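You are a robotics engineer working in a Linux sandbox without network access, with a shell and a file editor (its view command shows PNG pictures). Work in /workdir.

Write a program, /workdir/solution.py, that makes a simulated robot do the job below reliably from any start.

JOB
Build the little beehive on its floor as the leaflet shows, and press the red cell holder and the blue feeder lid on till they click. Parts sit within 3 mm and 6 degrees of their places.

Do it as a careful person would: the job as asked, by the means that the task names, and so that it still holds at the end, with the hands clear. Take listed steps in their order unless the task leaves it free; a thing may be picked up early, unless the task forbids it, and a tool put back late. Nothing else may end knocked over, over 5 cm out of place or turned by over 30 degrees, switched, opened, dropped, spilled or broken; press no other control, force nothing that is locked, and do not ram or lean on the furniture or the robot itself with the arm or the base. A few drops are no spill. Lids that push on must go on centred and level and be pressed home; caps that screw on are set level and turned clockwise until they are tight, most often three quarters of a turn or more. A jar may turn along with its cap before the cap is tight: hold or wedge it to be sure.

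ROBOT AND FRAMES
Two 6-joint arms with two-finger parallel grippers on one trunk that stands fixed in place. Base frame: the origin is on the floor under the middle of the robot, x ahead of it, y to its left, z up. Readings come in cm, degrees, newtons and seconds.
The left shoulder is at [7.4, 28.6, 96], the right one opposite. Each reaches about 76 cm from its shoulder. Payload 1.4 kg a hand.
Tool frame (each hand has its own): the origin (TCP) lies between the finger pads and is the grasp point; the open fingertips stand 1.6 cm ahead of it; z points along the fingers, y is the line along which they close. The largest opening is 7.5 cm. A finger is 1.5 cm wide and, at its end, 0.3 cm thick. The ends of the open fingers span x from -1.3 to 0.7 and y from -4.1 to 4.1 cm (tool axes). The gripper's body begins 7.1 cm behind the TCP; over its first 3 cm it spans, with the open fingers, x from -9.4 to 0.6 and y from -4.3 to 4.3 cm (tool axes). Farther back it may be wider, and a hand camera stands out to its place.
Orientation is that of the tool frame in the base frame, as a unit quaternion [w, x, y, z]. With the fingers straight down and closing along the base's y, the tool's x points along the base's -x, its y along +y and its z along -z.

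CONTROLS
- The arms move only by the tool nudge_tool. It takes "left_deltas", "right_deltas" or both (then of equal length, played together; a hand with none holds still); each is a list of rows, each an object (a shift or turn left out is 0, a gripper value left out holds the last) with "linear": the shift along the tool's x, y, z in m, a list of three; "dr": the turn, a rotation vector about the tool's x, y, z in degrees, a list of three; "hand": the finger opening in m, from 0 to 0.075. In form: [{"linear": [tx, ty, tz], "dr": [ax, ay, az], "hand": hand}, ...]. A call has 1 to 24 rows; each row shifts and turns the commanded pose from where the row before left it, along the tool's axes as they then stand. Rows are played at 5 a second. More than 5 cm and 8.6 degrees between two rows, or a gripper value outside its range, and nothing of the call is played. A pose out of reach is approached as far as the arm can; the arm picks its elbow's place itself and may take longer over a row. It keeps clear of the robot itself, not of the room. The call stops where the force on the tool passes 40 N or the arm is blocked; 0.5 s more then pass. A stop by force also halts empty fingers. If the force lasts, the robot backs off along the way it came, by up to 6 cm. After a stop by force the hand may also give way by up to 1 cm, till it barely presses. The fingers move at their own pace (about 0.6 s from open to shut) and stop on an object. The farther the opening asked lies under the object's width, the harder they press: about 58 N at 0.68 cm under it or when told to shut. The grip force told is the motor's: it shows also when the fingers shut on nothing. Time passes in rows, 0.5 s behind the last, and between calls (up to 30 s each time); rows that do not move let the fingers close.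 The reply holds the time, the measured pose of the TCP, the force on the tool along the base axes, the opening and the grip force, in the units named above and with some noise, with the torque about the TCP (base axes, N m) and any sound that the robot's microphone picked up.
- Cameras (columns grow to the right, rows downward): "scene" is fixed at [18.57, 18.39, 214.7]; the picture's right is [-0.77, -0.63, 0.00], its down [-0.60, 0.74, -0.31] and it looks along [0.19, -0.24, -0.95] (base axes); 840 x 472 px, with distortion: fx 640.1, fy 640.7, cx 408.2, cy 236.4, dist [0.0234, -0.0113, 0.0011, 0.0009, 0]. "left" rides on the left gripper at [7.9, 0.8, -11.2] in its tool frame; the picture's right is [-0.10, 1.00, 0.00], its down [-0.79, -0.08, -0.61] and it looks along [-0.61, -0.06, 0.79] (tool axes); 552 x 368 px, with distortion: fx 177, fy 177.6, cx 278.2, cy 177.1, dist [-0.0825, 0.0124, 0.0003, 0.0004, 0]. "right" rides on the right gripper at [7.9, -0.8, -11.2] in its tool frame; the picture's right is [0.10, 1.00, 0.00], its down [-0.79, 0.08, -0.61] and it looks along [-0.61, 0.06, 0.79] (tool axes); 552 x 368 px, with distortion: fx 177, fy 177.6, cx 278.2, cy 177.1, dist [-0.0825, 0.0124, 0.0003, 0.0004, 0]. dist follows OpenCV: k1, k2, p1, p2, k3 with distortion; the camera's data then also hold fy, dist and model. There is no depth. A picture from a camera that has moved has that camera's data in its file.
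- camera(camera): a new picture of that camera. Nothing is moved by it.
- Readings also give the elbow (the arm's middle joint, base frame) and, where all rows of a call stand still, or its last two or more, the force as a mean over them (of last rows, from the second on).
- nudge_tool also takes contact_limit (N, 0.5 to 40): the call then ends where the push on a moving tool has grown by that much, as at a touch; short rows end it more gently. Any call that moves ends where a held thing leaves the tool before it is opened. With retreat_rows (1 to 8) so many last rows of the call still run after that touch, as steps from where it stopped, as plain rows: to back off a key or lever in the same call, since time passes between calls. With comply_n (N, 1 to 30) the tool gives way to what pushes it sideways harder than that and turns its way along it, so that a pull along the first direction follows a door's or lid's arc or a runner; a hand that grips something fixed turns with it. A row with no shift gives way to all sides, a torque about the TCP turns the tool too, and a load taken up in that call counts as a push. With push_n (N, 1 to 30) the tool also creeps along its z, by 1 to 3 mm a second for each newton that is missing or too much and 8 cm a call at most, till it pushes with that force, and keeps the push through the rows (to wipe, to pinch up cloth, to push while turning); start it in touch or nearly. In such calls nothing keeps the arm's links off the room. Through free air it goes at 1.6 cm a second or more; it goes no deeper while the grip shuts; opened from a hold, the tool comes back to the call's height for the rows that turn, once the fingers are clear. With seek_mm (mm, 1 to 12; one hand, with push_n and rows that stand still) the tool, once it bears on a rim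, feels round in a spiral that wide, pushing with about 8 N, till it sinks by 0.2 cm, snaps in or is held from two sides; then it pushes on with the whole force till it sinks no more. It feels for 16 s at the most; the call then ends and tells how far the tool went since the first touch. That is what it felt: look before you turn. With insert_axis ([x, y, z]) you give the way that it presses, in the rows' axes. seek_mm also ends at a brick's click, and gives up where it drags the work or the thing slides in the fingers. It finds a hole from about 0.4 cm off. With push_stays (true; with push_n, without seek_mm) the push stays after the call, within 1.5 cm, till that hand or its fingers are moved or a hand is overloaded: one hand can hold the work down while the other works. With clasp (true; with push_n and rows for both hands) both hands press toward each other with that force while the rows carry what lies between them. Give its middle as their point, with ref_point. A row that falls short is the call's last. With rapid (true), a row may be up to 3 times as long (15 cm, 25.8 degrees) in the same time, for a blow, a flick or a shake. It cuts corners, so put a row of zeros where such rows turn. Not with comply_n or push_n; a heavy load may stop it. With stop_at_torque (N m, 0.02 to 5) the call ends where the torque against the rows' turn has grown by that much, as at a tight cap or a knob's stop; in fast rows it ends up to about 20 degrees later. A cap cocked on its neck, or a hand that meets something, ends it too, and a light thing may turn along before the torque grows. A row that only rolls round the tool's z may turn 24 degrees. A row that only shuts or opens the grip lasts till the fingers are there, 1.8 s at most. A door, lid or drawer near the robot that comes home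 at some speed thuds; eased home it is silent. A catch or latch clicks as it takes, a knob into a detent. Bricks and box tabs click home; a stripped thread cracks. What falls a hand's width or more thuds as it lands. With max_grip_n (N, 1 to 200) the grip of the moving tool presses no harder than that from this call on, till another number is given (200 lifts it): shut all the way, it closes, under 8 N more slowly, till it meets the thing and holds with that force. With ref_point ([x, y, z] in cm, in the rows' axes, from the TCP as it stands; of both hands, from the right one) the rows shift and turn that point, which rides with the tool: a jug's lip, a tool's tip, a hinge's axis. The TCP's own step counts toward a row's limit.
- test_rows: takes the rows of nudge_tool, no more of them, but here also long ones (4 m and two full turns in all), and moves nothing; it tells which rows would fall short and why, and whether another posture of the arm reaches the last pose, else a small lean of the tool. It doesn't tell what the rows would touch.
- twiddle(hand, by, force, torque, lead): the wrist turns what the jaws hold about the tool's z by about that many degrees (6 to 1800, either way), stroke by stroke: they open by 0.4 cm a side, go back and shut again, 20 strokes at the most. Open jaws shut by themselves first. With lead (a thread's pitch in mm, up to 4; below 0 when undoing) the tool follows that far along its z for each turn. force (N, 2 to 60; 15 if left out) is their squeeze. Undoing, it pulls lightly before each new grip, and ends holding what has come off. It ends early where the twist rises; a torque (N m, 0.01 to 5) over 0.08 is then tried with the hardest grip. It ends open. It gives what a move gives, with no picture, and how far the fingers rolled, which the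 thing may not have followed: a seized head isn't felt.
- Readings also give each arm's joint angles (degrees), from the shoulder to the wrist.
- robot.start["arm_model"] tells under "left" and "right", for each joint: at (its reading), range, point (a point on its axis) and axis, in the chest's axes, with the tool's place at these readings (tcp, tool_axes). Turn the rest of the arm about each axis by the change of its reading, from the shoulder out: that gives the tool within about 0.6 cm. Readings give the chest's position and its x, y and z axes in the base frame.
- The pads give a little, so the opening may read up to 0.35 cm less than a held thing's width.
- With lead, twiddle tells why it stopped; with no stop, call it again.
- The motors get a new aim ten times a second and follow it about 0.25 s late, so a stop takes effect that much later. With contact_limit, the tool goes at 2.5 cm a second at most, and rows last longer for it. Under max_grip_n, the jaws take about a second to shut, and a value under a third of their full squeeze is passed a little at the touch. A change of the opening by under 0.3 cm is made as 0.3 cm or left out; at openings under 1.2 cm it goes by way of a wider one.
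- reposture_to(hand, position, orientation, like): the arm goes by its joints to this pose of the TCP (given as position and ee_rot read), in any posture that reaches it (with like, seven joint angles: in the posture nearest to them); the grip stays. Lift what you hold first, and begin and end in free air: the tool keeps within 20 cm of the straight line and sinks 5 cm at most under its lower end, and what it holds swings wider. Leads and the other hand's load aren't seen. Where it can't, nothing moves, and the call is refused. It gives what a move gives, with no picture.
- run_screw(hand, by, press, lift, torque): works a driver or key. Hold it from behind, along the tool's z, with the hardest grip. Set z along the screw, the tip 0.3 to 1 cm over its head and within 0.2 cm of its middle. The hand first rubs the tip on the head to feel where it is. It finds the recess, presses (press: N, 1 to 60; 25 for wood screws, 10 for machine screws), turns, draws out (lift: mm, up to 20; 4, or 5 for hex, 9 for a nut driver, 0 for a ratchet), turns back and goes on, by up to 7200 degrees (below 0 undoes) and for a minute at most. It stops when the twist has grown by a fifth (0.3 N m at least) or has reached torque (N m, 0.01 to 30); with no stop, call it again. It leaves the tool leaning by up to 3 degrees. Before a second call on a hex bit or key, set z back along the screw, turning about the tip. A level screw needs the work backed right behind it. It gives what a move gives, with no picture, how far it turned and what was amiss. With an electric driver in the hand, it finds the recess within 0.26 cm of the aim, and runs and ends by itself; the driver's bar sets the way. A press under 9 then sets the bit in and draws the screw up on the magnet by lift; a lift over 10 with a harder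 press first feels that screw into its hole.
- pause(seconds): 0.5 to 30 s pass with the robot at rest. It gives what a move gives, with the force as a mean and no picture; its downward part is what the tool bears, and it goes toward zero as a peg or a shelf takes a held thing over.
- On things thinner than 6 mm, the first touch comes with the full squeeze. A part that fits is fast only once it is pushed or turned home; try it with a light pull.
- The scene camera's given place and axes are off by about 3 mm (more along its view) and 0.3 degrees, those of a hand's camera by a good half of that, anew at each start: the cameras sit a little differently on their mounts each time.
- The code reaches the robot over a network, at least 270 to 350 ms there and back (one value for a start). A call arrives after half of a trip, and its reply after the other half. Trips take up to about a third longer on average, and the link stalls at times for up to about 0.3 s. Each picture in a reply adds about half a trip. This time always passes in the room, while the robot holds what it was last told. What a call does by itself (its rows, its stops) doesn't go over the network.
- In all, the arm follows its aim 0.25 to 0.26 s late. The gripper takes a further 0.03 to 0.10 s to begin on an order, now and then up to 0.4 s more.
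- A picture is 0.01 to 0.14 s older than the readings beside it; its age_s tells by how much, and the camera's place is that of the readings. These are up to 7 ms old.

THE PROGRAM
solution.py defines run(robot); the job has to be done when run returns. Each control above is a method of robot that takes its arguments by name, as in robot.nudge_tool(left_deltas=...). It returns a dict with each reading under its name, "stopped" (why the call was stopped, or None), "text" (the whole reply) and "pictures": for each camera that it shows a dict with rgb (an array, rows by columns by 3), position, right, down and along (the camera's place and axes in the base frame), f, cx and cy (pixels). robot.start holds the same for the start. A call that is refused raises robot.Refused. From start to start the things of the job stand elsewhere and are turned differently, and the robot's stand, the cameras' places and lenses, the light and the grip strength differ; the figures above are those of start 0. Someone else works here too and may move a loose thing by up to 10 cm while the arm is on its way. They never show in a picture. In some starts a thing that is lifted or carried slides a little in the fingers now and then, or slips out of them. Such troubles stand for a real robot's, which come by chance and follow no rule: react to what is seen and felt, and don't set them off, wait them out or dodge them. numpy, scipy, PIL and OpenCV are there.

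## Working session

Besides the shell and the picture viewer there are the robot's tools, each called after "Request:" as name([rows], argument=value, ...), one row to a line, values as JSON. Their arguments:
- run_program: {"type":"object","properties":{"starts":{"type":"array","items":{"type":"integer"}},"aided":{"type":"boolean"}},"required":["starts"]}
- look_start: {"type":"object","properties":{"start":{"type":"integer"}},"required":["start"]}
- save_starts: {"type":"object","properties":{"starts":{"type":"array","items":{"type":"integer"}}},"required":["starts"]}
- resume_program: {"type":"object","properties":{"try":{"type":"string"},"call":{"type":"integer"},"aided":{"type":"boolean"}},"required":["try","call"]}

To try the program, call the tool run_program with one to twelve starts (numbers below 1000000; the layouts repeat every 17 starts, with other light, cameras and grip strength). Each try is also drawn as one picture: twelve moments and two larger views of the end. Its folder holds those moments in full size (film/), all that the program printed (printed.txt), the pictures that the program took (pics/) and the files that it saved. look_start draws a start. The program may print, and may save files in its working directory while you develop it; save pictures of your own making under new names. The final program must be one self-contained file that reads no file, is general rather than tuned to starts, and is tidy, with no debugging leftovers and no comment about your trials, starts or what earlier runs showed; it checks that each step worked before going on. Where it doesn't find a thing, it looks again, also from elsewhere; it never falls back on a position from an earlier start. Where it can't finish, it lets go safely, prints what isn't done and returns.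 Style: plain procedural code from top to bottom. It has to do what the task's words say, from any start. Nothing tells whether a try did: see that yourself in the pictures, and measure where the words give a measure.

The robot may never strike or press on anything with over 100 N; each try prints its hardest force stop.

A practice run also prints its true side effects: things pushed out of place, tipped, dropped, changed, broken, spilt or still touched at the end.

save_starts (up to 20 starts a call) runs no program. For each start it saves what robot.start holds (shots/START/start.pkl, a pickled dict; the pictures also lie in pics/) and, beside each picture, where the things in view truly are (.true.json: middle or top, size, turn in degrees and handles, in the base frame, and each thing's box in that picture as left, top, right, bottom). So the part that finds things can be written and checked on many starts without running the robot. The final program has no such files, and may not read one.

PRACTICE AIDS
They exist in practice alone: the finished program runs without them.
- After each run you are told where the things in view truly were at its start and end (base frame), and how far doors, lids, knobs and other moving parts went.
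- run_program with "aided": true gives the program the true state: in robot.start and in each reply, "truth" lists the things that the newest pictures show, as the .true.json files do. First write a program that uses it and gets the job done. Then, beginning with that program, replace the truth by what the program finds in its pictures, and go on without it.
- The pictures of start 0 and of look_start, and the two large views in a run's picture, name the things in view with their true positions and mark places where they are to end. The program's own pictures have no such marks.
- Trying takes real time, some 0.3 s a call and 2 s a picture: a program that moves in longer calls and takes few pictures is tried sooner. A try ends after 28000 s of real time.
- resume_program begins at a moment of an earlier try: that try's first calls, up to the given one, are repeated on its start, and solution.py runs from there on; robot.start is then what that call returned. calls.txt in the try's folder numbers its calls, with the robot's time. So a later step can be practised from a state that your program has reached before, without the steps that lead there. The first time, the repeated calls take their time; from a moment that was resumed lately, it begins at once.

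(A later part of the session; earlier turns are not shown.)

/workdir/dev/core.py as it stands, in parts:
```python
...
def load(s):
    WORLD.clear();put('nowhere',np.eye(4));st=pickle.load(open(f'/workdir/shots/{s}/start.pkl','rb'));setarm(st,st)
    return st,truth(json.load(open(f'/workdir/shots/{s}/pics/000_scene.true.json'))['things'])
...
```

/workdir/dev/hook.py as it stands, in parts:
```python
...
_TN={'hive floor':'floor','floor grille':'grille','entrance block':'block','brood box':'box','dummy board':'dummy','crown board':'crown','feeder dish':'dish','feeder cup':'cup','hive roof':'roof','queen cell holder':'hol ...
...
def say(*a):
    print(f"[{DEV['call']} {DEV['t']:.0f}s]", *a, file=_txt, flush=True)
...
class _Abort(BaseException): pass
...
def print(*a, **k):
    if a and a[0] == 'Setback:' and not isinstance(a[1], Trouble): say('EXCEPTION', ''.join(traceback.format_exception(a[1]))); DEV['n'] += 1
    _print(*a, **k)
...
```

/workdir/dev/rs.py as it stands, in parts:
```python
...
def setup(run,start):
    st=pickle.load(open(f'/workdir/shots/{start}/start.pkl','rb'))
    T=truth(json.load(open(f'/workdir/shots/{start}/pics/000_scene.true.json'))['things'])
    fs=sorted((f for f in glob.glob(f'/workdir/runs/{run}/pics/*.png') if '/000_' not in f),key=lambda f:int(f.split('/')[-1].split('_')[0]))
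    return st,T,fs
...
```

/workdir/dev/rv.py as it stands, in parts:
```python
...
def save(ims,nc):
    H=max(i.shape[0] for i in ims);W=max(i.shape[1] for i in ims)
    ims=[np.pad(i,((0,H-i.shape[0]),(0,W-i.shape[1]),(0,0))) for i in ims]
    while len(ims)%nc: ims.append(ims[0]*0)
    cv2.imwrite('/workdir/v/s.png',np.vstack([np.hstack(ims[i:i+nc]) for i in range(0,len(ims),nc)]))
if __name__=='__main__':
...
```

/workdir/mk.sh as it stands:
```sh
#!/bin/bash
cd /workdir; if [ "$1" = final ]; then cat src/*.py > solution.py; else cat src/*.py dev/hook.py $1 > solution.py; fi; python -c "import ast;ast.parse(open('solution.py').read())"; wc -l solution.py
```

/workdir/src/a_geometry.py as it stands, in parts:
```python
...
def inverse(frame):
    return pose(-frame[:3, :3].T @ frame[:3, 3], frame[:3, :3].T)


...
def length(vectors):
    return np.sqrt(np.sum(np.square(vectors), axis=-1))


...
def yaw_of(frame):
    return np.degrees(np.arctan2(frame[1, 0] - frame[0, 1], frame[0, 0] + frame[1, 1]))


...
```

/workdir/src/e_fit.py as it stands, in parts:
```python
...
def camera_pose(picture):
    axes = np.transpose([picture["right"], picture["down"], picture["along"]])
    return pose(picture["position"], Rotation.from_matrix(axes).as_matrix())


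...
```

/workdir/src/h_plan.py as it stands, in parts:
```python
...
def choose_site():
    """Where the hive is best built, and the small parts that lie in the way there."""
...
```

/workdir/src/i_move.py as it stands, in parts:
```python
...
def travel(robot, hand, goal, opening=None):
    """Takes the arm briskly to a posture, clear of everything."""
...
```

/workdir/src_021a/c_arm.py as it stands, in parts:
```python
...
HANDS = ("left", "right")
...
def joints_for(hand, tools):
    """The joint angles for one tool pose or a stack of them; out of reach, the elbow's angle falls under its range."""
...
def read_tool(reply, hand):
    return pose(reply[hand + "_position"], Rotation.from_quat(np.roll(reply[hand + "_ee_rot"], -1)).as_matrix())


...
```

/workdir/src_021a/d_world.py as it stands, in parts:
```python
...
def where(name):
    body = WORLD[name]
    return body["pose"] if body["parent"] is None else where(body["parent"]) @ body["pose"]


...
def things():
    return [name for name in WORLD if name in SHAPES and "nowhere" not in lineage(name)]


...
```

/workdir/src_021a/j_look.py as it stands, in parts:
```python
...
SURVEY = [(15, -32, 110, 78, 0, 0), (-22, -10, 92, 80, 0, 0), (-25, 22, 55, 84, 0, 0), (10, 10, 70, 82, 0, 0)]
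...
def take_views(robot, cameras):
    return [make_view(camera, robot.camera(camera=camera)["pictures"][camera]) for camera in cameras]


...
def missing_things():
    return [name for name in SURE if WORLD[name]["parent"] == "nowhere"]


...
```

```bash
cd /workdir/dev && grep -h "find leaflet" /tmp/rs[0-9]*.txt; cat /tmp/rs3.txt; cat ../src/e_fit.py | sed -n 1,122p; python - <<'E'
import json
for s in (26,37):
    d=json.load(open(f'/workdir/shots/{s}/pics/000_scene.true.json'))
    print([ (t['name'],t['centre']) for t in d['things'] if 'leaf' in t['name'] or 'sheet' in t['name'] or 'card' in t['name']], [t['name'] for t in d['things']][16:])
E
```

```text
find leaflet 1 0.36 None [ 68.51 -16.87  74.  ] -89 
find leaflet 1 0.31 None [ 68.51 -16.87  74.  ] -89 
find leaflet 1 0.09 nowhere [0. 0. 0.] 0 
find leaflet 3 0.15 nowhere [0. 0. 0.] 0 
find leaflet 3 0.12 nowhere [0. 0. 0.] 0 
find leaflet 3 0.44 None [ 68.23 -17.01  74.  ] -89 
find leaflet 1 0.39 None [ 68.51 -16.87  74.  ] -89 
find leaflet 1 0.32 None [ 68.51 -16.87  74.  ] -89 
find leaflet 1 0.17 nowhere [0. 0. 0.] 0 
find leaflet 3 0.32 None [ 68.17 -17.03  74.  ] -89 
find leaflet 1 0.36 None [ 68.51 -16.87  74.  ] -89 
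find leaflet 1 0.36 None [ 68.51 -16.87  74.  ] -89 
find leaflet 1 0.39 None [ 68.51 -16.87  74.  ] -89 
find leaflet 1 0.32 None [ 68.51 -16.87  74.  ] -89 
find leaflet 1 0.39 None [ 68.51 -16.87  74.  ] -89 
find roof 1 0.03 nowhere [0. 0. 0.] 0 [54.9 20.6 74. ]
find crown 1 0.09 nowhere [0. 0. 0.] 0 [36.  15.3 74. ]
find floor 1 0.09 nowhere [0. 0. 0.] 0 [49.78 -5.64 74.  ]
find stand 1 0.60 None [ 38.84 -29.45  74.  ] 92 [ 38.6 -29.9  74. ]
find box 1 0.24 nowhere [0. 0. 0.] 0 [ 56.3 -27.5  74. ]
fit 0.87 {'stand': 0.87}
find roof 3 0.21 nowhere [0. 0. 0.] 0 [54.9 20.6 74. ]
find crown 3 0.33 None [35.69 16.92 74.  ] 4 [36.  15.3 74. ]
find floor 3 0.14 nowhere [0. 0. 0.] 0 [49.78 -5.64 74.  ]
find box 3 0.50 None [ 56.46 -27.04  74.  ] 2 [ 56.3 -27.5  74. ]
find grille 3 0.33 nowhere [0. 0. 0.] 0 [33.7 -0.9 74. ]
find dish 3 0.76 None [ 30.12 -14.17  74.  ] -9 [ 29.9 -14.6  74. ]
find lid 3 0.86 None [38.05 38.32 74.  ] 28 [37.6 36.8 74. ]
find block 3 0.17 nowhere [0. 0. 0.] 0 [ 64.3 -10.5  74. ]
find holder 3 0.88 None [ 28.48 -30.8   74.  ] -32 [ 28.3 -31.2  74. ]
find cup 3 0.83 None [ 49.18 -37.82  74.  ] 31 [ 49.  -38.3  74. ]
fit 0.82 {'crown': 0.61, 'stand': 0.84, 'box': 0.87, 'dish': 0.9, 'lid': 0.69, 'holder': 0.97, 'cup': 0.94}
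find roof 3 0.33 nowhere [0. 0. 0.] 0 [54.9 20.6 74. ]
find floor 3 0.34 None [49.92 -5.03 74.  ] -79 [49.78 -5.64 74.  ]
find grille 3 0.71 None [33.8  -0.23 74.  ] 93 [33.7 -0.9 74. ]
find block 3 0.52 None [64.51 -9.91 74.  ] 86 [ 64.3 -10.5  74. ]
fit 0.84 {'crown': 0.58, 'floor': 0.84, 'stand': 0.85, 'box': 0.87, 'grille': 0.82, 'dish': 0.92, 'lid': 0.68, 'block': 0.89, 'holder': 0.95, 'cup': 0.91}
find roof 3 0.12 nowhere [0. 0. 0.] 0 [54.9 20.6 74. ]
fit 0.88 {'crown': 0.95, 'floor': 0.85, 'stand': 0.85, 'box': 0.89, 'grille': 0.9, 'dish': 0.95, 'lid': 0.85, 'block': 0.88, 'holder': 0.93, 'cup': 0.9}
find roof 3 0.57 None [55.09 21.36 74.  ] 91 [54.9 20.6 74. ]
missing []


# ------------------------------------------------------------------------------------- fitting the shapes to pictures

PROFILE_STEP = 0.5      # pixels between the samples across an edge
EDGE_NOISE = 1.0        # pixels


def make_view(camera, picture):
    image = np.ascontiguousarray(picture["rgb"][..., :3], np.float32)
    lens = (picture["f"], picture.get("fy", picture["f"]), picture["cx"], picture["cy"], *picture.get("dist", [0] * 5))
    return {"camera": camera + " camera", "image": image, "soft": cv2.GaussianBlur(image, (0, 0), 0.6), "lens": lens}


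def camera_pose(picture):
    axes = np.transpose([picture["right"], picture["down"], picture["along"]])
    return pose(picture["position"], Rotation.from_matrix(axes).as_matrix())


def project(view, points):
    """The pixels of points in the base frame, and whether they lie in the picture."""
    fx, fy, cx, cy, k1, k2, p1, p2, k3 = view["lens"]
    local = into(where(view["camera"]), points)
    depth = np.maximum(local[..., 2], 1e-3)
    x, y = np.clip(local[..., 0] / depth, -3, 3), np.clip(local[..., 1] / depth, -3, 3)
    square = x * x + y * y
    radial = 1 + square * (k1 + square * (k2 + square * k3))
    u = cx + fx * (x * radial + 2 * p1 * x * y + p2 * (square + 2 * x * x))
    v = cy + fy * (y * radial + 2 * p2 * x * y + p1 * (square + 2 * y * y))
    rows, columns = view["image"].shape[:2]
    inside = (local[..., 2] > 1) & (u > 2) & (u < columns - 3) & (v > 2) & (v < rows - 3)
    return np.stack([u, v], axis=-1), inside & (square < 1.5 * (cx ** 2 + cy ** 2) / fx ** 2)


def colours_at(image, pixels):
    """The picture's values at rows of pixels."""
    return cv2.remap(image, pixels.astype(np.float32), None, cv2.INTER_CUBIC, borderMode=cv2.BORDER_REPLICATE)


def visible_edges(view, names):
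    """The points on these bodies' edges that the view should show, each in its body's own frame."""
    eye = where(view["camera"])[:3, 3]
    edges = {}
    for name in names:
        frame = where(name)
        points, along = outline_of(OUTLINES[name], into(frame, eye))
        world = carried(frame, points)
        pixels, inside = project(view, world)
        run = length(project(view, world + along @ frame[:3, :3].T * 0.25)[0] - pixels)
        keep = np.flatnonzero(inside & (np.cumsum(np.minimum(run / 2, 1)) % 1 < run / 2))
        if name in SHAPES:
            keep = keep[~things_hide(view["camera"], world[keep], things())]
            keep = keep[~robot_hides(view["camera"], world[keep])]
        if len(keep):
            edges[name] = points[keep], along[keep]
    return edges


def measure_edges(view, edges, reach):
    """For each edge point: how its pixel moves across the edge, and the picture's edges within reach of it."""
    world = np.vstack([carried(where(name), points) for name, (points, _) in edges.items()])
    along = np.vstack([along @ where(name)[:3, :3].T for name, (_, along) in edges.items()])
    pixels = project(view, world)[0]
    motion = np.stack([project(view, world + 0.01 * axis)[0] - pixels for axis in np.eye(3)], axis=-1) / 0.01
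    tangent = unit(np.einsum("nij,nj->ni", motion, along))
    normal = tangent[:, ::-1] * (1, -1)
    offsets = np.arange(-reach - 1, reach + 1.1, PROFILE_STEP)
    across = pixels[:, None] + offsets[:, None] * normal[:, None]
    profile = sum(colours_at(view["soft"], across + shift * tangent[:, None]) for shift in (-1.2, 0, 1.2)) / 3
    slope = length(profile[:, 2:] - profile[:, :-2]) / (2 * PROFILE_STEP)
    before, middle, after = slope[:, :-2], slope[:, 1:-1], slope[:, 2:]
    contrast = middle / (length(profile[:, 2:-2]) + 50)
    quality = np.where((middle > before) & (middle >= after) & (contrast > 0.015), contrast / (contrast + 0.06), 0)
    exact = offsets[2:-2] + PROFILE_STEP * (after - before) / np.maximum(4 * middle - 2 * before - 2 * after, 1e-6)
    best = np.argsort(-quality, axis=1)[:, :max(3, int(reach * 0.6))]
    return {"camera": view["camera"], "world": world, "push": np.einsum("ni,nij->nj", normal, motion),
            "owner": np.concatenate([[name] * len(points) for name, (points, _) in edges.items()]),
            "offset": np.take_along_axis(exact, best, 1), "quality": np.take_along_axis(quality, best, 1)}


def edge_rates(found, name):
    """How far each edge point moves across its edge, in pixels, for each unit of a step of this body."""
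    frame = where(name)
    moved = [owner for owner in set(found["owner"]) if name in lineage(owner)]
    sign = np.isin(found["owner"], moved).astype(float) - (name in lineage(found["camera"]))
    push = found["push"] @ frame[:3, :3] * sign[:, None]
    return np.c_[push, np.radians(np.cross(into(frame, found["world"]), push))]


def nearest_edges(offset, quality, expected, gate):
    """For expected offsets, with any number of leading axes: the likeliest edge's offset and its weight."""
    weight = quality / (1 + ((offset - expected[..., None]) / gate) ** 2) ** 2
    best = weight.argmax(axis=-1)[..., None]
    return np.take_along_axis(offset + 0 * weight, best, -1)[..., 0], np.take_along_axis(weight, best, -1)[..., 0]


def lock_on(views, names, body, spread, tries=150):
    """Moves one body to the best of many local fits, begun at random within its spread."""
    edges = [(view, visible_edges(view, names)) for view in views]
    edges = [(view, seen) for view, seen in edges if seen]
    rates = [edge_rates(measure_edges(view, seen, 2), body) * spread for view, seen in edges]
    if not edges or np.count_nonzero(length(np.vstack(rates))) < 12:
        return
    rates = np.vstack(rates)
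    used = RANDOM.permutation(np.flatnonzero(length(rates)))[:400]
    reach = int(np.clip(2.5 * np.percentile(length(rates[used]), 80) + 3, 5, 30))
    found = [measure_edges(view, seen, reach) for view, seen in edges]
    offset, quality = (np.vstack([part[key] for part in found])[used] for key in ("offset", "quality"))
    rates = rates[used]
    grid = np.arange(-reach - 6, reach + 6.1, 0.25)
    squares = (rates[:, :, None] * rates[:, None]).reshape(-1, 36)
    steps = RANDOM.normal(size=(tries, 6)) * np.linspace(0, 1.4, tries)[:, None] ** 0.5
    for gate in (4.0, 2.5, 1.5):
        targets, weights = nearest_edges(offset, quality, grid[:, None] + 0 * offset[:, 0], gate)
        for _ in range(4):
            cells = np.clip(np.rint((steps @ rates.T - grid[0]) / 0.25), 0, len(grid) - 1).astype(int)
            target, weight = (np.take_along_axis(table, cells, 0) for table in (targets, weights))
            normal = (weight @ squares).reshape(-1, 6, 6) + np.eye(6) * gate ** 2
            steps = np.linalg.solve(normal, ((weight * target) @ rates)[..., None])[..., 0]
    best = np.argmax(weight.sum(axis=1) - (0.3 + len(used) / 300) * np.sum(steps ** 2, axis=1))
    WORLD[body]["pose"] = WORLD[body]["pose"] @ stepped(steps[best] * spread)

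[] []
[] []
```

```bash
cd /workdir/dev && export OMP_NUM_THREADS=1 OPENBLAS_NUM_THREADS=1; seq 11 40 | xargs -P2 -I{} sh -c 'python rs.py 021_start26 26 {} > /tmp/rs{}.txt 2>&1'; for i in $(seq 11 40); do echo "seed $i: $(grep -c '^fit' /tmp/rs$i.txt) $(grep '^find' /tmp/rs$i.txt | grep nowhere | awk '{printf "%s/%s:%s ", $2,$3,$4}') $(tail -1 /tmp/rs$i.txt)"; done; ls ../runs | tr '\n' ' '; ls ../shots | tr '\n' ' '
```

```text
seed 11: 2 roof/1:0.03 crown/1:0.14  missing []
seed 12: 2 roof/1:0.04 crown/1:0.04 floor/1:0.16  missing []
seed 13: 2 roof/1:0.05 crown/1:0.02  missing []
seed 14: 2 roof/1:0.03 crown/1:0.11  missing []
seed 15: 2 roof/1:0.03 crown/1:0.13  missing []
seed 16: 2 leaflet/1:0.15 roof/1:0.09 crown/1:0.24  missing []
seed 17: 2 roof/1:0.04 crown/1:0.17 floor/1:0.10  missing []
seed 18: 2 roof/1:0.02 crown/1:0.14  missing []
seed 19: 2 roof/1:0.09 crown/1:0.07  missing []
seed 20: 3 roof/1:0.05 crown/1:0.04 roof/3:0.29 roof/3:0.31  missing []
seed 21: 2 roof/1:0.05 crown/1:0.16  missing []
seed 22: 2 roof/1:0.02 crown/1:0.19 floor/1:0.13  missing []
seed 23: 2 roof/1:0.03 crown/1:0.07  missing []
seed 24: 2 roof/1:0.03 crown/1:0.12  missing []
seed 25: 2 roof/1:0.09 crown/1:0.07 floor/1:0.14  missing []
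seed 26: 2 roof/1:0.02 crown/1:0.09 floor/1:0.20  missing []
seed 27: 2 roof/1:0.04 crown/1:0.08 floor/1:0.21  missing []
seed 28: 2 roof/1:0.02 crown/1:0.02  missing []
seed 29: 2 roof/1:0.03 crown/1:0.15 floor/1:0.21  missing []
seed 30: 2 roof/1:0.10 crown/1:0.11 floor/1:0.12 roof/3:0.40  missing []
seed 31: 2 roof/1:0.01 crown/1:0.06 floor/1:0.21  missing []
seed 32: 2 roof/1:0.02 crown/1:0.13  missing []
seed 33: 2 roof/1:0.04 crown/1:0.03 floor/1:0.16  missing []
seed 34: 2 roof/1:0.05 crown/1:0.16  missing []
seed 35: 2 roof/1:0.03 crown/1:0.15  missing []
seed 36: 2 roof/1:0.05 crown/1:0.09  missing []
seed 37: 2 roof/1:0.03 crown/1:0.11 floor/1:0.11  missing []
seed 38: 2 roof/1:0.02 crown/1:0.12 floor/1:0.11  missing []
seed 39: 2 roof/1:0.03 crown/1:0.14 floor/1:0.12  missing []
seed 40: 2 roof/1:0.00 crown/1:0.07 floor/1:0.16 roof/3:0.12  missing []
002_start0 003_start3 004_start3 005_start8 006_start3 007_start20 007_start3 008_start1 008_start10 008_start11 008_start12 008_start13 008_start14 008_start15 008_start2 008_start4 008_start5 008_start8 008_start9 009_start0 009_start13 009_start3 009_start5 010_start0 010_start13 010_start3 010_start5 011_start0 011_start3 011_start5 012_start0 012_start13 012_start14 012_start6 013_start9 014_start1 014_start11 014_start15 014_start16 014_start2 014_start3 014_start8 014_start9 015_start1 015_start12 015_start15 015_start16 015_start2 015_start3 015_start4 015_start7 016_start1 016_start10 016_start11 016_start16 016_start2 016_start4 016_start7 016_start9 017_start34 017_start35 017_start39 017_start41 017_start45 019_start1 019_start4 019_start9 020_start18 020_start19 020_start21 020_start23 020_start25 020_start28 020_start32 021_start26 021_start27 021_start29 021_start37 0 1 10 11 12 13 14 15 16 2 26 3 37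 4 5 6 7 8 9 
```

```bash
cd /workdir/dev && cat > pj.py <<'E'
from rs import *
run,start,a,b=sys.argv[1],sys.argv[2],int(sys.argv[3]),int(sys.argv[4])
st,T,fs=setup(run,start)
L=[l.split() for l in open(f'/workdir/runs/{run}/calls.txt')]
cams=[l for l in L if l[-1]=='camera'];pf=dict(zip([l[0] for l in cams][::-1],fs[::-1]))
out='';
for l in L:
    if a<=int(l[0])<=b:
        if l[-1]=='camera':
            f=pf[l[0]];h=f.split('_')[-1][:-4]
            if h in HANDS:
                cam=inverse(read_tool(st,h))@camera_pose(st['pictures'][h]);t=camera_pose(json.load(open(f[:-3]+'json')))@inverse(cam)
                print(out,'|',l[0],l[1],f.split('/')[-1],t[:3,3],np.round(joints_for(h,t),1));out=''
        else: out+=l[-1][0]
print(out)
E
python pj.py 021_start37 37 440 742 | grep -v "^ | .*left" | cut -c1-170
```

```text
nnn | 443 934.5 493_left.png [33.68  6.42 96.75] [-21.   -1.3 124.4  20.9  57.   50.8]
 | 444 935.0 494_right.png [34.78 -8.04 90.54] [33.1 30.8 82.7 68.2 -0.4 35.3]
tn | 447 941.0 497_right.png [ 32.45 -27.19  87.84] [  5.2  14.5 112.2  55.3  -0.8   2.1]
n | 449 944.6 499_right.png [ 32.24 -27.19  85.56] [  5.4  15.5 116.5  49.1  -0.8   1.6]
nnnnnn | 456 960.0 507_right.png [ 32.54 -27.11  93.18] [  5.5  10.2 104.6  66.   -0.8   1.6]
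tntn | 461 971.3 512_left.png [32.93  2.16 95.18] [-27.7   3.  125.8  20.4  59.5  97.8]
 | 462 971.9 513_right.png [ 34.21 -11.16  96.8 ] [30.1 23.8 78.5 78.3  0.6 31.5]
n | 464 976.8 515_left.png [32.92  2.16 95.2 ] [-27.7   3.  125.8  20.4  59.5  97.8]
 | 465 977.3 516_right.png [ 34.27 -11.06  93.97] [29.9 25.  83.3 73.1 -0.1 31.4]
n | 467 981.1 518_left.png [32.92  2.15 95.21] [-27.7   2.9 125.8  20.4  59.5  97.8]
 | 468 981.7 519_right.png [ 34.53 -11.05  93.75] [29.7 25.7 82.9 73.  -0.1 31.5]
n | 470 985.5 521_left.png [32.93  2.14 95.21] [-27.7   3.  125.8  20.4  59.5  97.8]
 | 471 986.1 522_right.png [ 34.47 -11.05  93.  ] [29.8 27.1 82.8 73.1 -0.1 31.5]
nnnnnnnnnnnnntnntn | 491 1033.9 543_left.png [ 22.24  34.47 105.49] [ 15.5 -31.3 110.   77.4   0.4   0.9]
 | 492 1034.5 544_right.png [ 21.58 -34.45 105.84] [-15.8 -32.3 109.5  78.8  -0.1  -0.6]
tntn | 497 1050.7 549_left.png [33.6   0.21 97.  ] [-31.9   2.5 121.7   9.2  48.2  35.9]
 | 498 1051.3 550_right.png [ 33.9  -11.39  96.39] [29.9 23.8 79.6 78.3  0.6 32.6]
nn | 501 1061.5 553_left.png [33.59  0.17 97.03] [-32.    2.5 121.6   9.2  48.2  35.9]
 | 502 1062.0 554_right.png [ 32.78 -11.22  92.63] [32.8 18.  95.2 63.8  4.3 34.6]
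nnnn | 507 1075.2 559_left.png [33.59  0.14 97.06] [-32.    2.5 121.6   9.2  48.2  35.9]
 | 508 1075.8 560_right.png [ 33.38 -10.88  92.43] [33.  18.3 95.1 62.2  4.8 34.7]
n | 510 1080.7 562_left.png [33.58  0.13 97.07] [-32.1   2.5 121.6   9.2  48.2  35.9]
 | 511 1081.2 563_right.png [ 33.37 -10.85  92.41] [33.1 18.4 95.1 62.2  4.8 34.7]
n | 513 1084.9 565_left.png [33.59  0.12 97.07] [-32.1   2.5 121.5   9.2  48.2  35.9]
 | 514 1085.5 566_right.png [ 33.38 -10.8   92.38] [33.1 18.6 94.9 62.4  4.8 34.7]
n | 516 1089.2 569_left.png [33.58  0.11 97.09] [-32.1   2.5 121.5   9.2  48.2  35.9]
 | 517 1089.8 570_right.png [ 33.4  -11.04  92.78] [33.  17.9 94.9 62.8  5.4 35.5]
n | 519 1094.6 572_left.png [33.58  0.11 97.1 ] [-32.1   2.4 121.5   9.2  48.2  36. ]
 | 520 1095.1 573_right.png [ 33.16 -11.12  92.87] [33.1 16.3 96.6 61.6  5.4 36. ]
n | 522 1098.9 575_left.png [33.59  0.1  97.1 ] [-32.1   2.5 121.5   9.2  48.2  36. ]
 | 523 1099.3 576_right.png [ 33.19 -11.17  92.53] [33.  17.  96.6 61.6  5.4 36. ]
n | 525 1105.2 578_left.png [33.61  0.08 97.13] [-32.1   2.5 121.4   9.3  48.2  36. ]
 | 526 1105.7 579_right.png [ 33.21 -11.17  92.5 ] [32.9 17.1 96.5 61.6  5.4 36. ]
nn | 529 1112.5 582_left.png [33.61  0.08 97.14] [-32.1   2.5 121.4   9.3  48.2  36. ]
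 | 530 1113.0 583_right.png [ 33.05 -11.14  93.01] [33.2 16.1 96.6 61.9  5.6 36. ]
n | 532 1118.0 585_left.png [33.61  0.07 97.14] [-32.1   2.5 121.4   9.3  48.2  36. ]
 | 533 1118.5 586_right.png [ 33.   -11.13  92.54] [33.3 16.9 96.6 61.8  5.6 36. ]
n | 535 1124.5 588_left.png [33.61  0.08 97.14] [-32.1   2.5 121.4   9.3  48.2  36. ]
 | 536 1125.0 589_right.png [ 33.06 -11.1   92.51] [33.3 17.4 96.2 62.2  5.6 36. ]
n | 538 1129.9 591_left.png [33.61  0.07 97.15] [-32.1   2.5 121.4   9.3  48.2  36. ]
 | 539 1130.4 592_right.png [ 33.16 -11.18  92.81] [33.3 16.8 96.2 62.2  6.  36. ]
nn | 542 1138.5 595_left.png [33.61  0.07 97.15] [-32.1   2.5 121.4   9.3  48.2  36. ]
 | 543 1139.0 596_right.png [ 33.13 -11.07  92.77] [33.4 16.8 96.3 62.1  6.1 37. ]
n | 545 1145.0 598_left.png [33.61  0.07 97.17] [-32.1   2.5 121.4   9.3  48.2  36. ]
 | 546 1145.6 599_right.png [ 33.1  -11.09  92.5 ] [33.4 17.3 96.2 62.2  6.1 37.1]
n | 548 1150.2 602_left.png [33.6   0.06 97.17] [-32.1   2.5 121.4   9.3  48.2  36. ]
 | 549 1150.7 603_right.png [ 33.15 -11.07  92.48] [33.4 17.6 95.9 62.3  6.1 37. ]
n | 551 1154.5 605_left.png [33.6   0.06 97.17] [-32.1   2.5 121.4   9.3  48.2  36. ]
 | 552 1155.1 606_right.png [ 32.83 -11.04  92.94] [34.4 16.8 95.9 63.   7.4 37. ]
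n | 554 1159.9 608_left.png [33.58  0.06 97.16] [-32.2   2.4 121.4   9.2  48.2  36. ]
 | 555 1160.4 609_right.png [ 33.25 -11.07  92.43] [32.9 19.5 93.7 64.3  5.  35. ]
n | 557 1166.4 611_left.png [33.58  0.06 97.16] [-32.2   2.4 121.4   9.2  48.2  36. ]
 | 558 1166.9 612_right.png [ 33.41 -11.22  92.4 ] [33.1 19.5 93.7 64.3  6.2 36.2]
n | 560 1171.7 614_left.png [33.58  0.06 97.17] [-32.2   2.4 121.4   9.2  48.2  36. ]
 | 561 1172.3 615_right.png [ 33.48 -11.11  92.54] [33.7 19.4 93.4 64.3  7.2 35.8]
n | 563 1175.9 617_left.png [33.58  0.05 97.17] [-32.2   2.4 121.4   9.2  48.2  36. ]
 | 564 1176.5 618_right.png [ 33.49 -11.08  92.35] [33.7 19.9 93.3 64.3  7.2 35.8]
n | 566 1181.0 620_left.png [33.58  0.05 97.17] [-32.2   2.4 121.4   9.2  48.2  36. ]
 | 567 1181.6 621_right.png [ 33.5  -11.05  92.33] [33.8 19.9 93.2 64.3  7.2 35.8]
nnnntntn | 577 1202.1 631_left.png [ 22.21  34.38 105.5 ] [ 15.2 -31.5 110.1  77.4   0.3   0.8]
 | 578 1202.6 632_right.png [ 21.67 -34.23 105.93] [-15.2 -32.6 109.5  78.6  -0.    0.1]
tnn | 582 1214.5 636_right.png [ 47.89 -36.1   90.09] [ -4.8  35.1  75.9  65.3  -5.2 -69.3]
nnnnnnnnnnntnn | 598 1252.9 652_left.png [ 22.34  34.54 105.33] [ 15.6 -30.6 110.   77.4   0.4   1.3]
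 | 599 1253.5 653_right.png [ 22.   -34.4  105.93] [-15.7 -32.1 109.4  78.   -0.6  -1.1]
tn | 602 1264.0 656_right.png [ 49.57 -39.6   90.66] [ -9.8  46.2  56.   72.8  -0.4 -29.9]
nnnnnnnnnnntnn | 618 1301.6 672_left.png [ 22.43  34.64 105.33] [ 15.9 -30.4 109.9  77.3   0.5   1.4]
 | 619 1302.1 673_right.png [ 21.92 -34.42 105.94] [-15.6 -32.6 109.7  77.8  -0.3  -0.5]
tn | 622 1312.3 676_right.png [ 47.74 -28.84  90.79] [-0.3 39.1 67.6 74.7  9.4 69.9]
nnnnnnnnnnntntn | 639 1349.4 693_left.png [ 22.29  34.51 105.73] [ 15.7 -31.5 109.6  77.4   0.4   0.7]
 | 640 1350.0 694_right.png [ 21.98 -34.35 105.94] [-15.3 -32.6 109.7  77.7  -0.1   0. ]
tnn | 644 1361.7 698_right.png [ 50.08 -20.18  90.72] [ 14.8  42.7  61.7  68.9  -5.3 -49.4]
nnnnnnnnnnntnn | 660 1398.8 714_left.png [ 22.48  34.63 105.49] [ 16.  -30.3 109.4  77.5   0.5   0.9]
 | 661 1399.3 715_right.png [ 21.91 -34.1  105.86] [-14.3 -32.8 110.   77.8   0.2   0.1]
tn | 664 1409.7 718_right.png [ 49.51 -33.2   90.39] [-5.7 46.8 55.6 76.5  6.  41.2]
nnnnnnnnnnntnn | 680 1448.3 734_left.png [ 22.62  34.91 105.46] [ 16.8 -29.5 109.1  77.5   0.7   1.4]
 | 681 1448.9 735_right.png [ 21.87 -34.27 105.83] [-14.7 -32.8 110.   77.8   0.4   0.5]
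tnn | 685 1461.1 739_right.png [ 49.6  -21.67  90.27] [11.9 45.2 58.5 69.7  0.7 -8.2]
nnnnnnnnnntnn | 699 1495.9 753_right.png [ 43.93 -41.24  90.96] [-14.8  31.5  79.6  61.8   0.7 -12.8]
nnnnnnnnnnntn | 713 1528.6 768_right.png [ 43.77 -41.05  90.94] [-14.6  31.3  79.9  62.    0.9 -12.3]
nnnnnnnnnnntn | 727 1561.2 782_right.png [ 43.77 -40.99  90.79] [-14.4  31.8  79.5  62.3   1.  -12.1]
nnnnnnnnnnntntn
```

```bash
cd /workdir/dev && cat > vp.py <<'E'
import sys,cv2,numpy as np
run=sys.argv[1];nc=int(sys.argv[2]);half=int(sys.argv[3]);sc=float(sys.argv[4]);out=[]
for a in sys.argv[5:]:
    n,*c=a.split(':');im=cv2.imread(f'/workdir/runs/{run}/pics/{n}.png')
    if 'scene' not in n: im=im[::-1,::-1]
    x,y=map(int,c) if c else (im.shape[1]//2,im.shape[0]//2)
    im=np.pad(im,((400,400),(400,400),(0,0)))[400+y-half*3//4:400+y+half*3//4,400+x-half:400+x+half]
    im=cv2.resize(im,None,fx=sc,fy=sc,interpolation=cv2.INTER_CUBIC);cv2.putText(im,n,(3,14),0,.5,(255,255,0),1);out.append(im)
while len(out)%nc: out.append(out[0]*0)
cv2.imwrite('/workdir/v/s.png',np.vstack([np.hstack(out[i:i+nc]) for i in range(0,len(out),nc)]))
E
python vp.py 021_start37 3 110 2.2 518_left:276:215 521_left:276:215 553_left:276:215 522_right:276:260 544_right:276:260 554_right:276:260
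```

```text
(no output)
```

View /workdir/v/s.png

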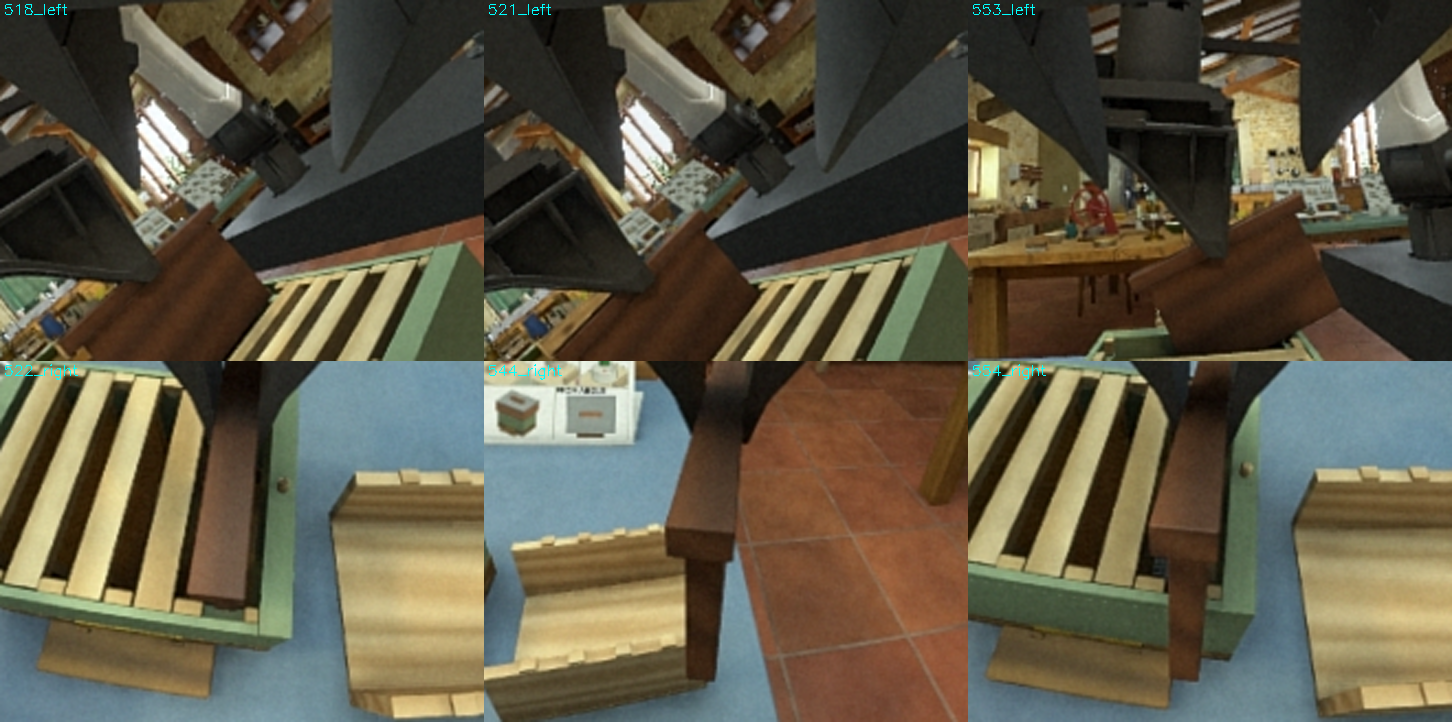

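```bash
cd /workdir && cat > dev/e11.py <<'E'
_sv11 = survey
def survey(robot):
    _sv11(robot)
    n = len(DEV['pics']) // 3
    say('SURVEYED', n, 'missing', missing_things(), 'leaflet', where('leaflet')[:3, 3], yaw_of(where('leaflet')))
    print('postures', n, 'missing', missing_things())
    for t in DEV['truth'] if isinstance(DEV['truth'], list) else []:
        m = _TN.get(t['name'])
        if m in things() and length(where(m)[:2, 3] - t['centre'][:2]) > 2.6: print('WRONG', m, where(m)[:2, 3], t['centre'])
    choose_site()
    for posture in SURVEY[n:]:
        for hand in HANDS:
            travel(robot, hand, np.array(posture, float) * [1 if hand == "left" else -1, 1, 1, 1, 1, 1], 7.5)
        take_views(robot, ["scene", *HANDS])
    raise _Abort()
E
./mk.sh dev/e11.py
```

```text
2338 solution.py
```

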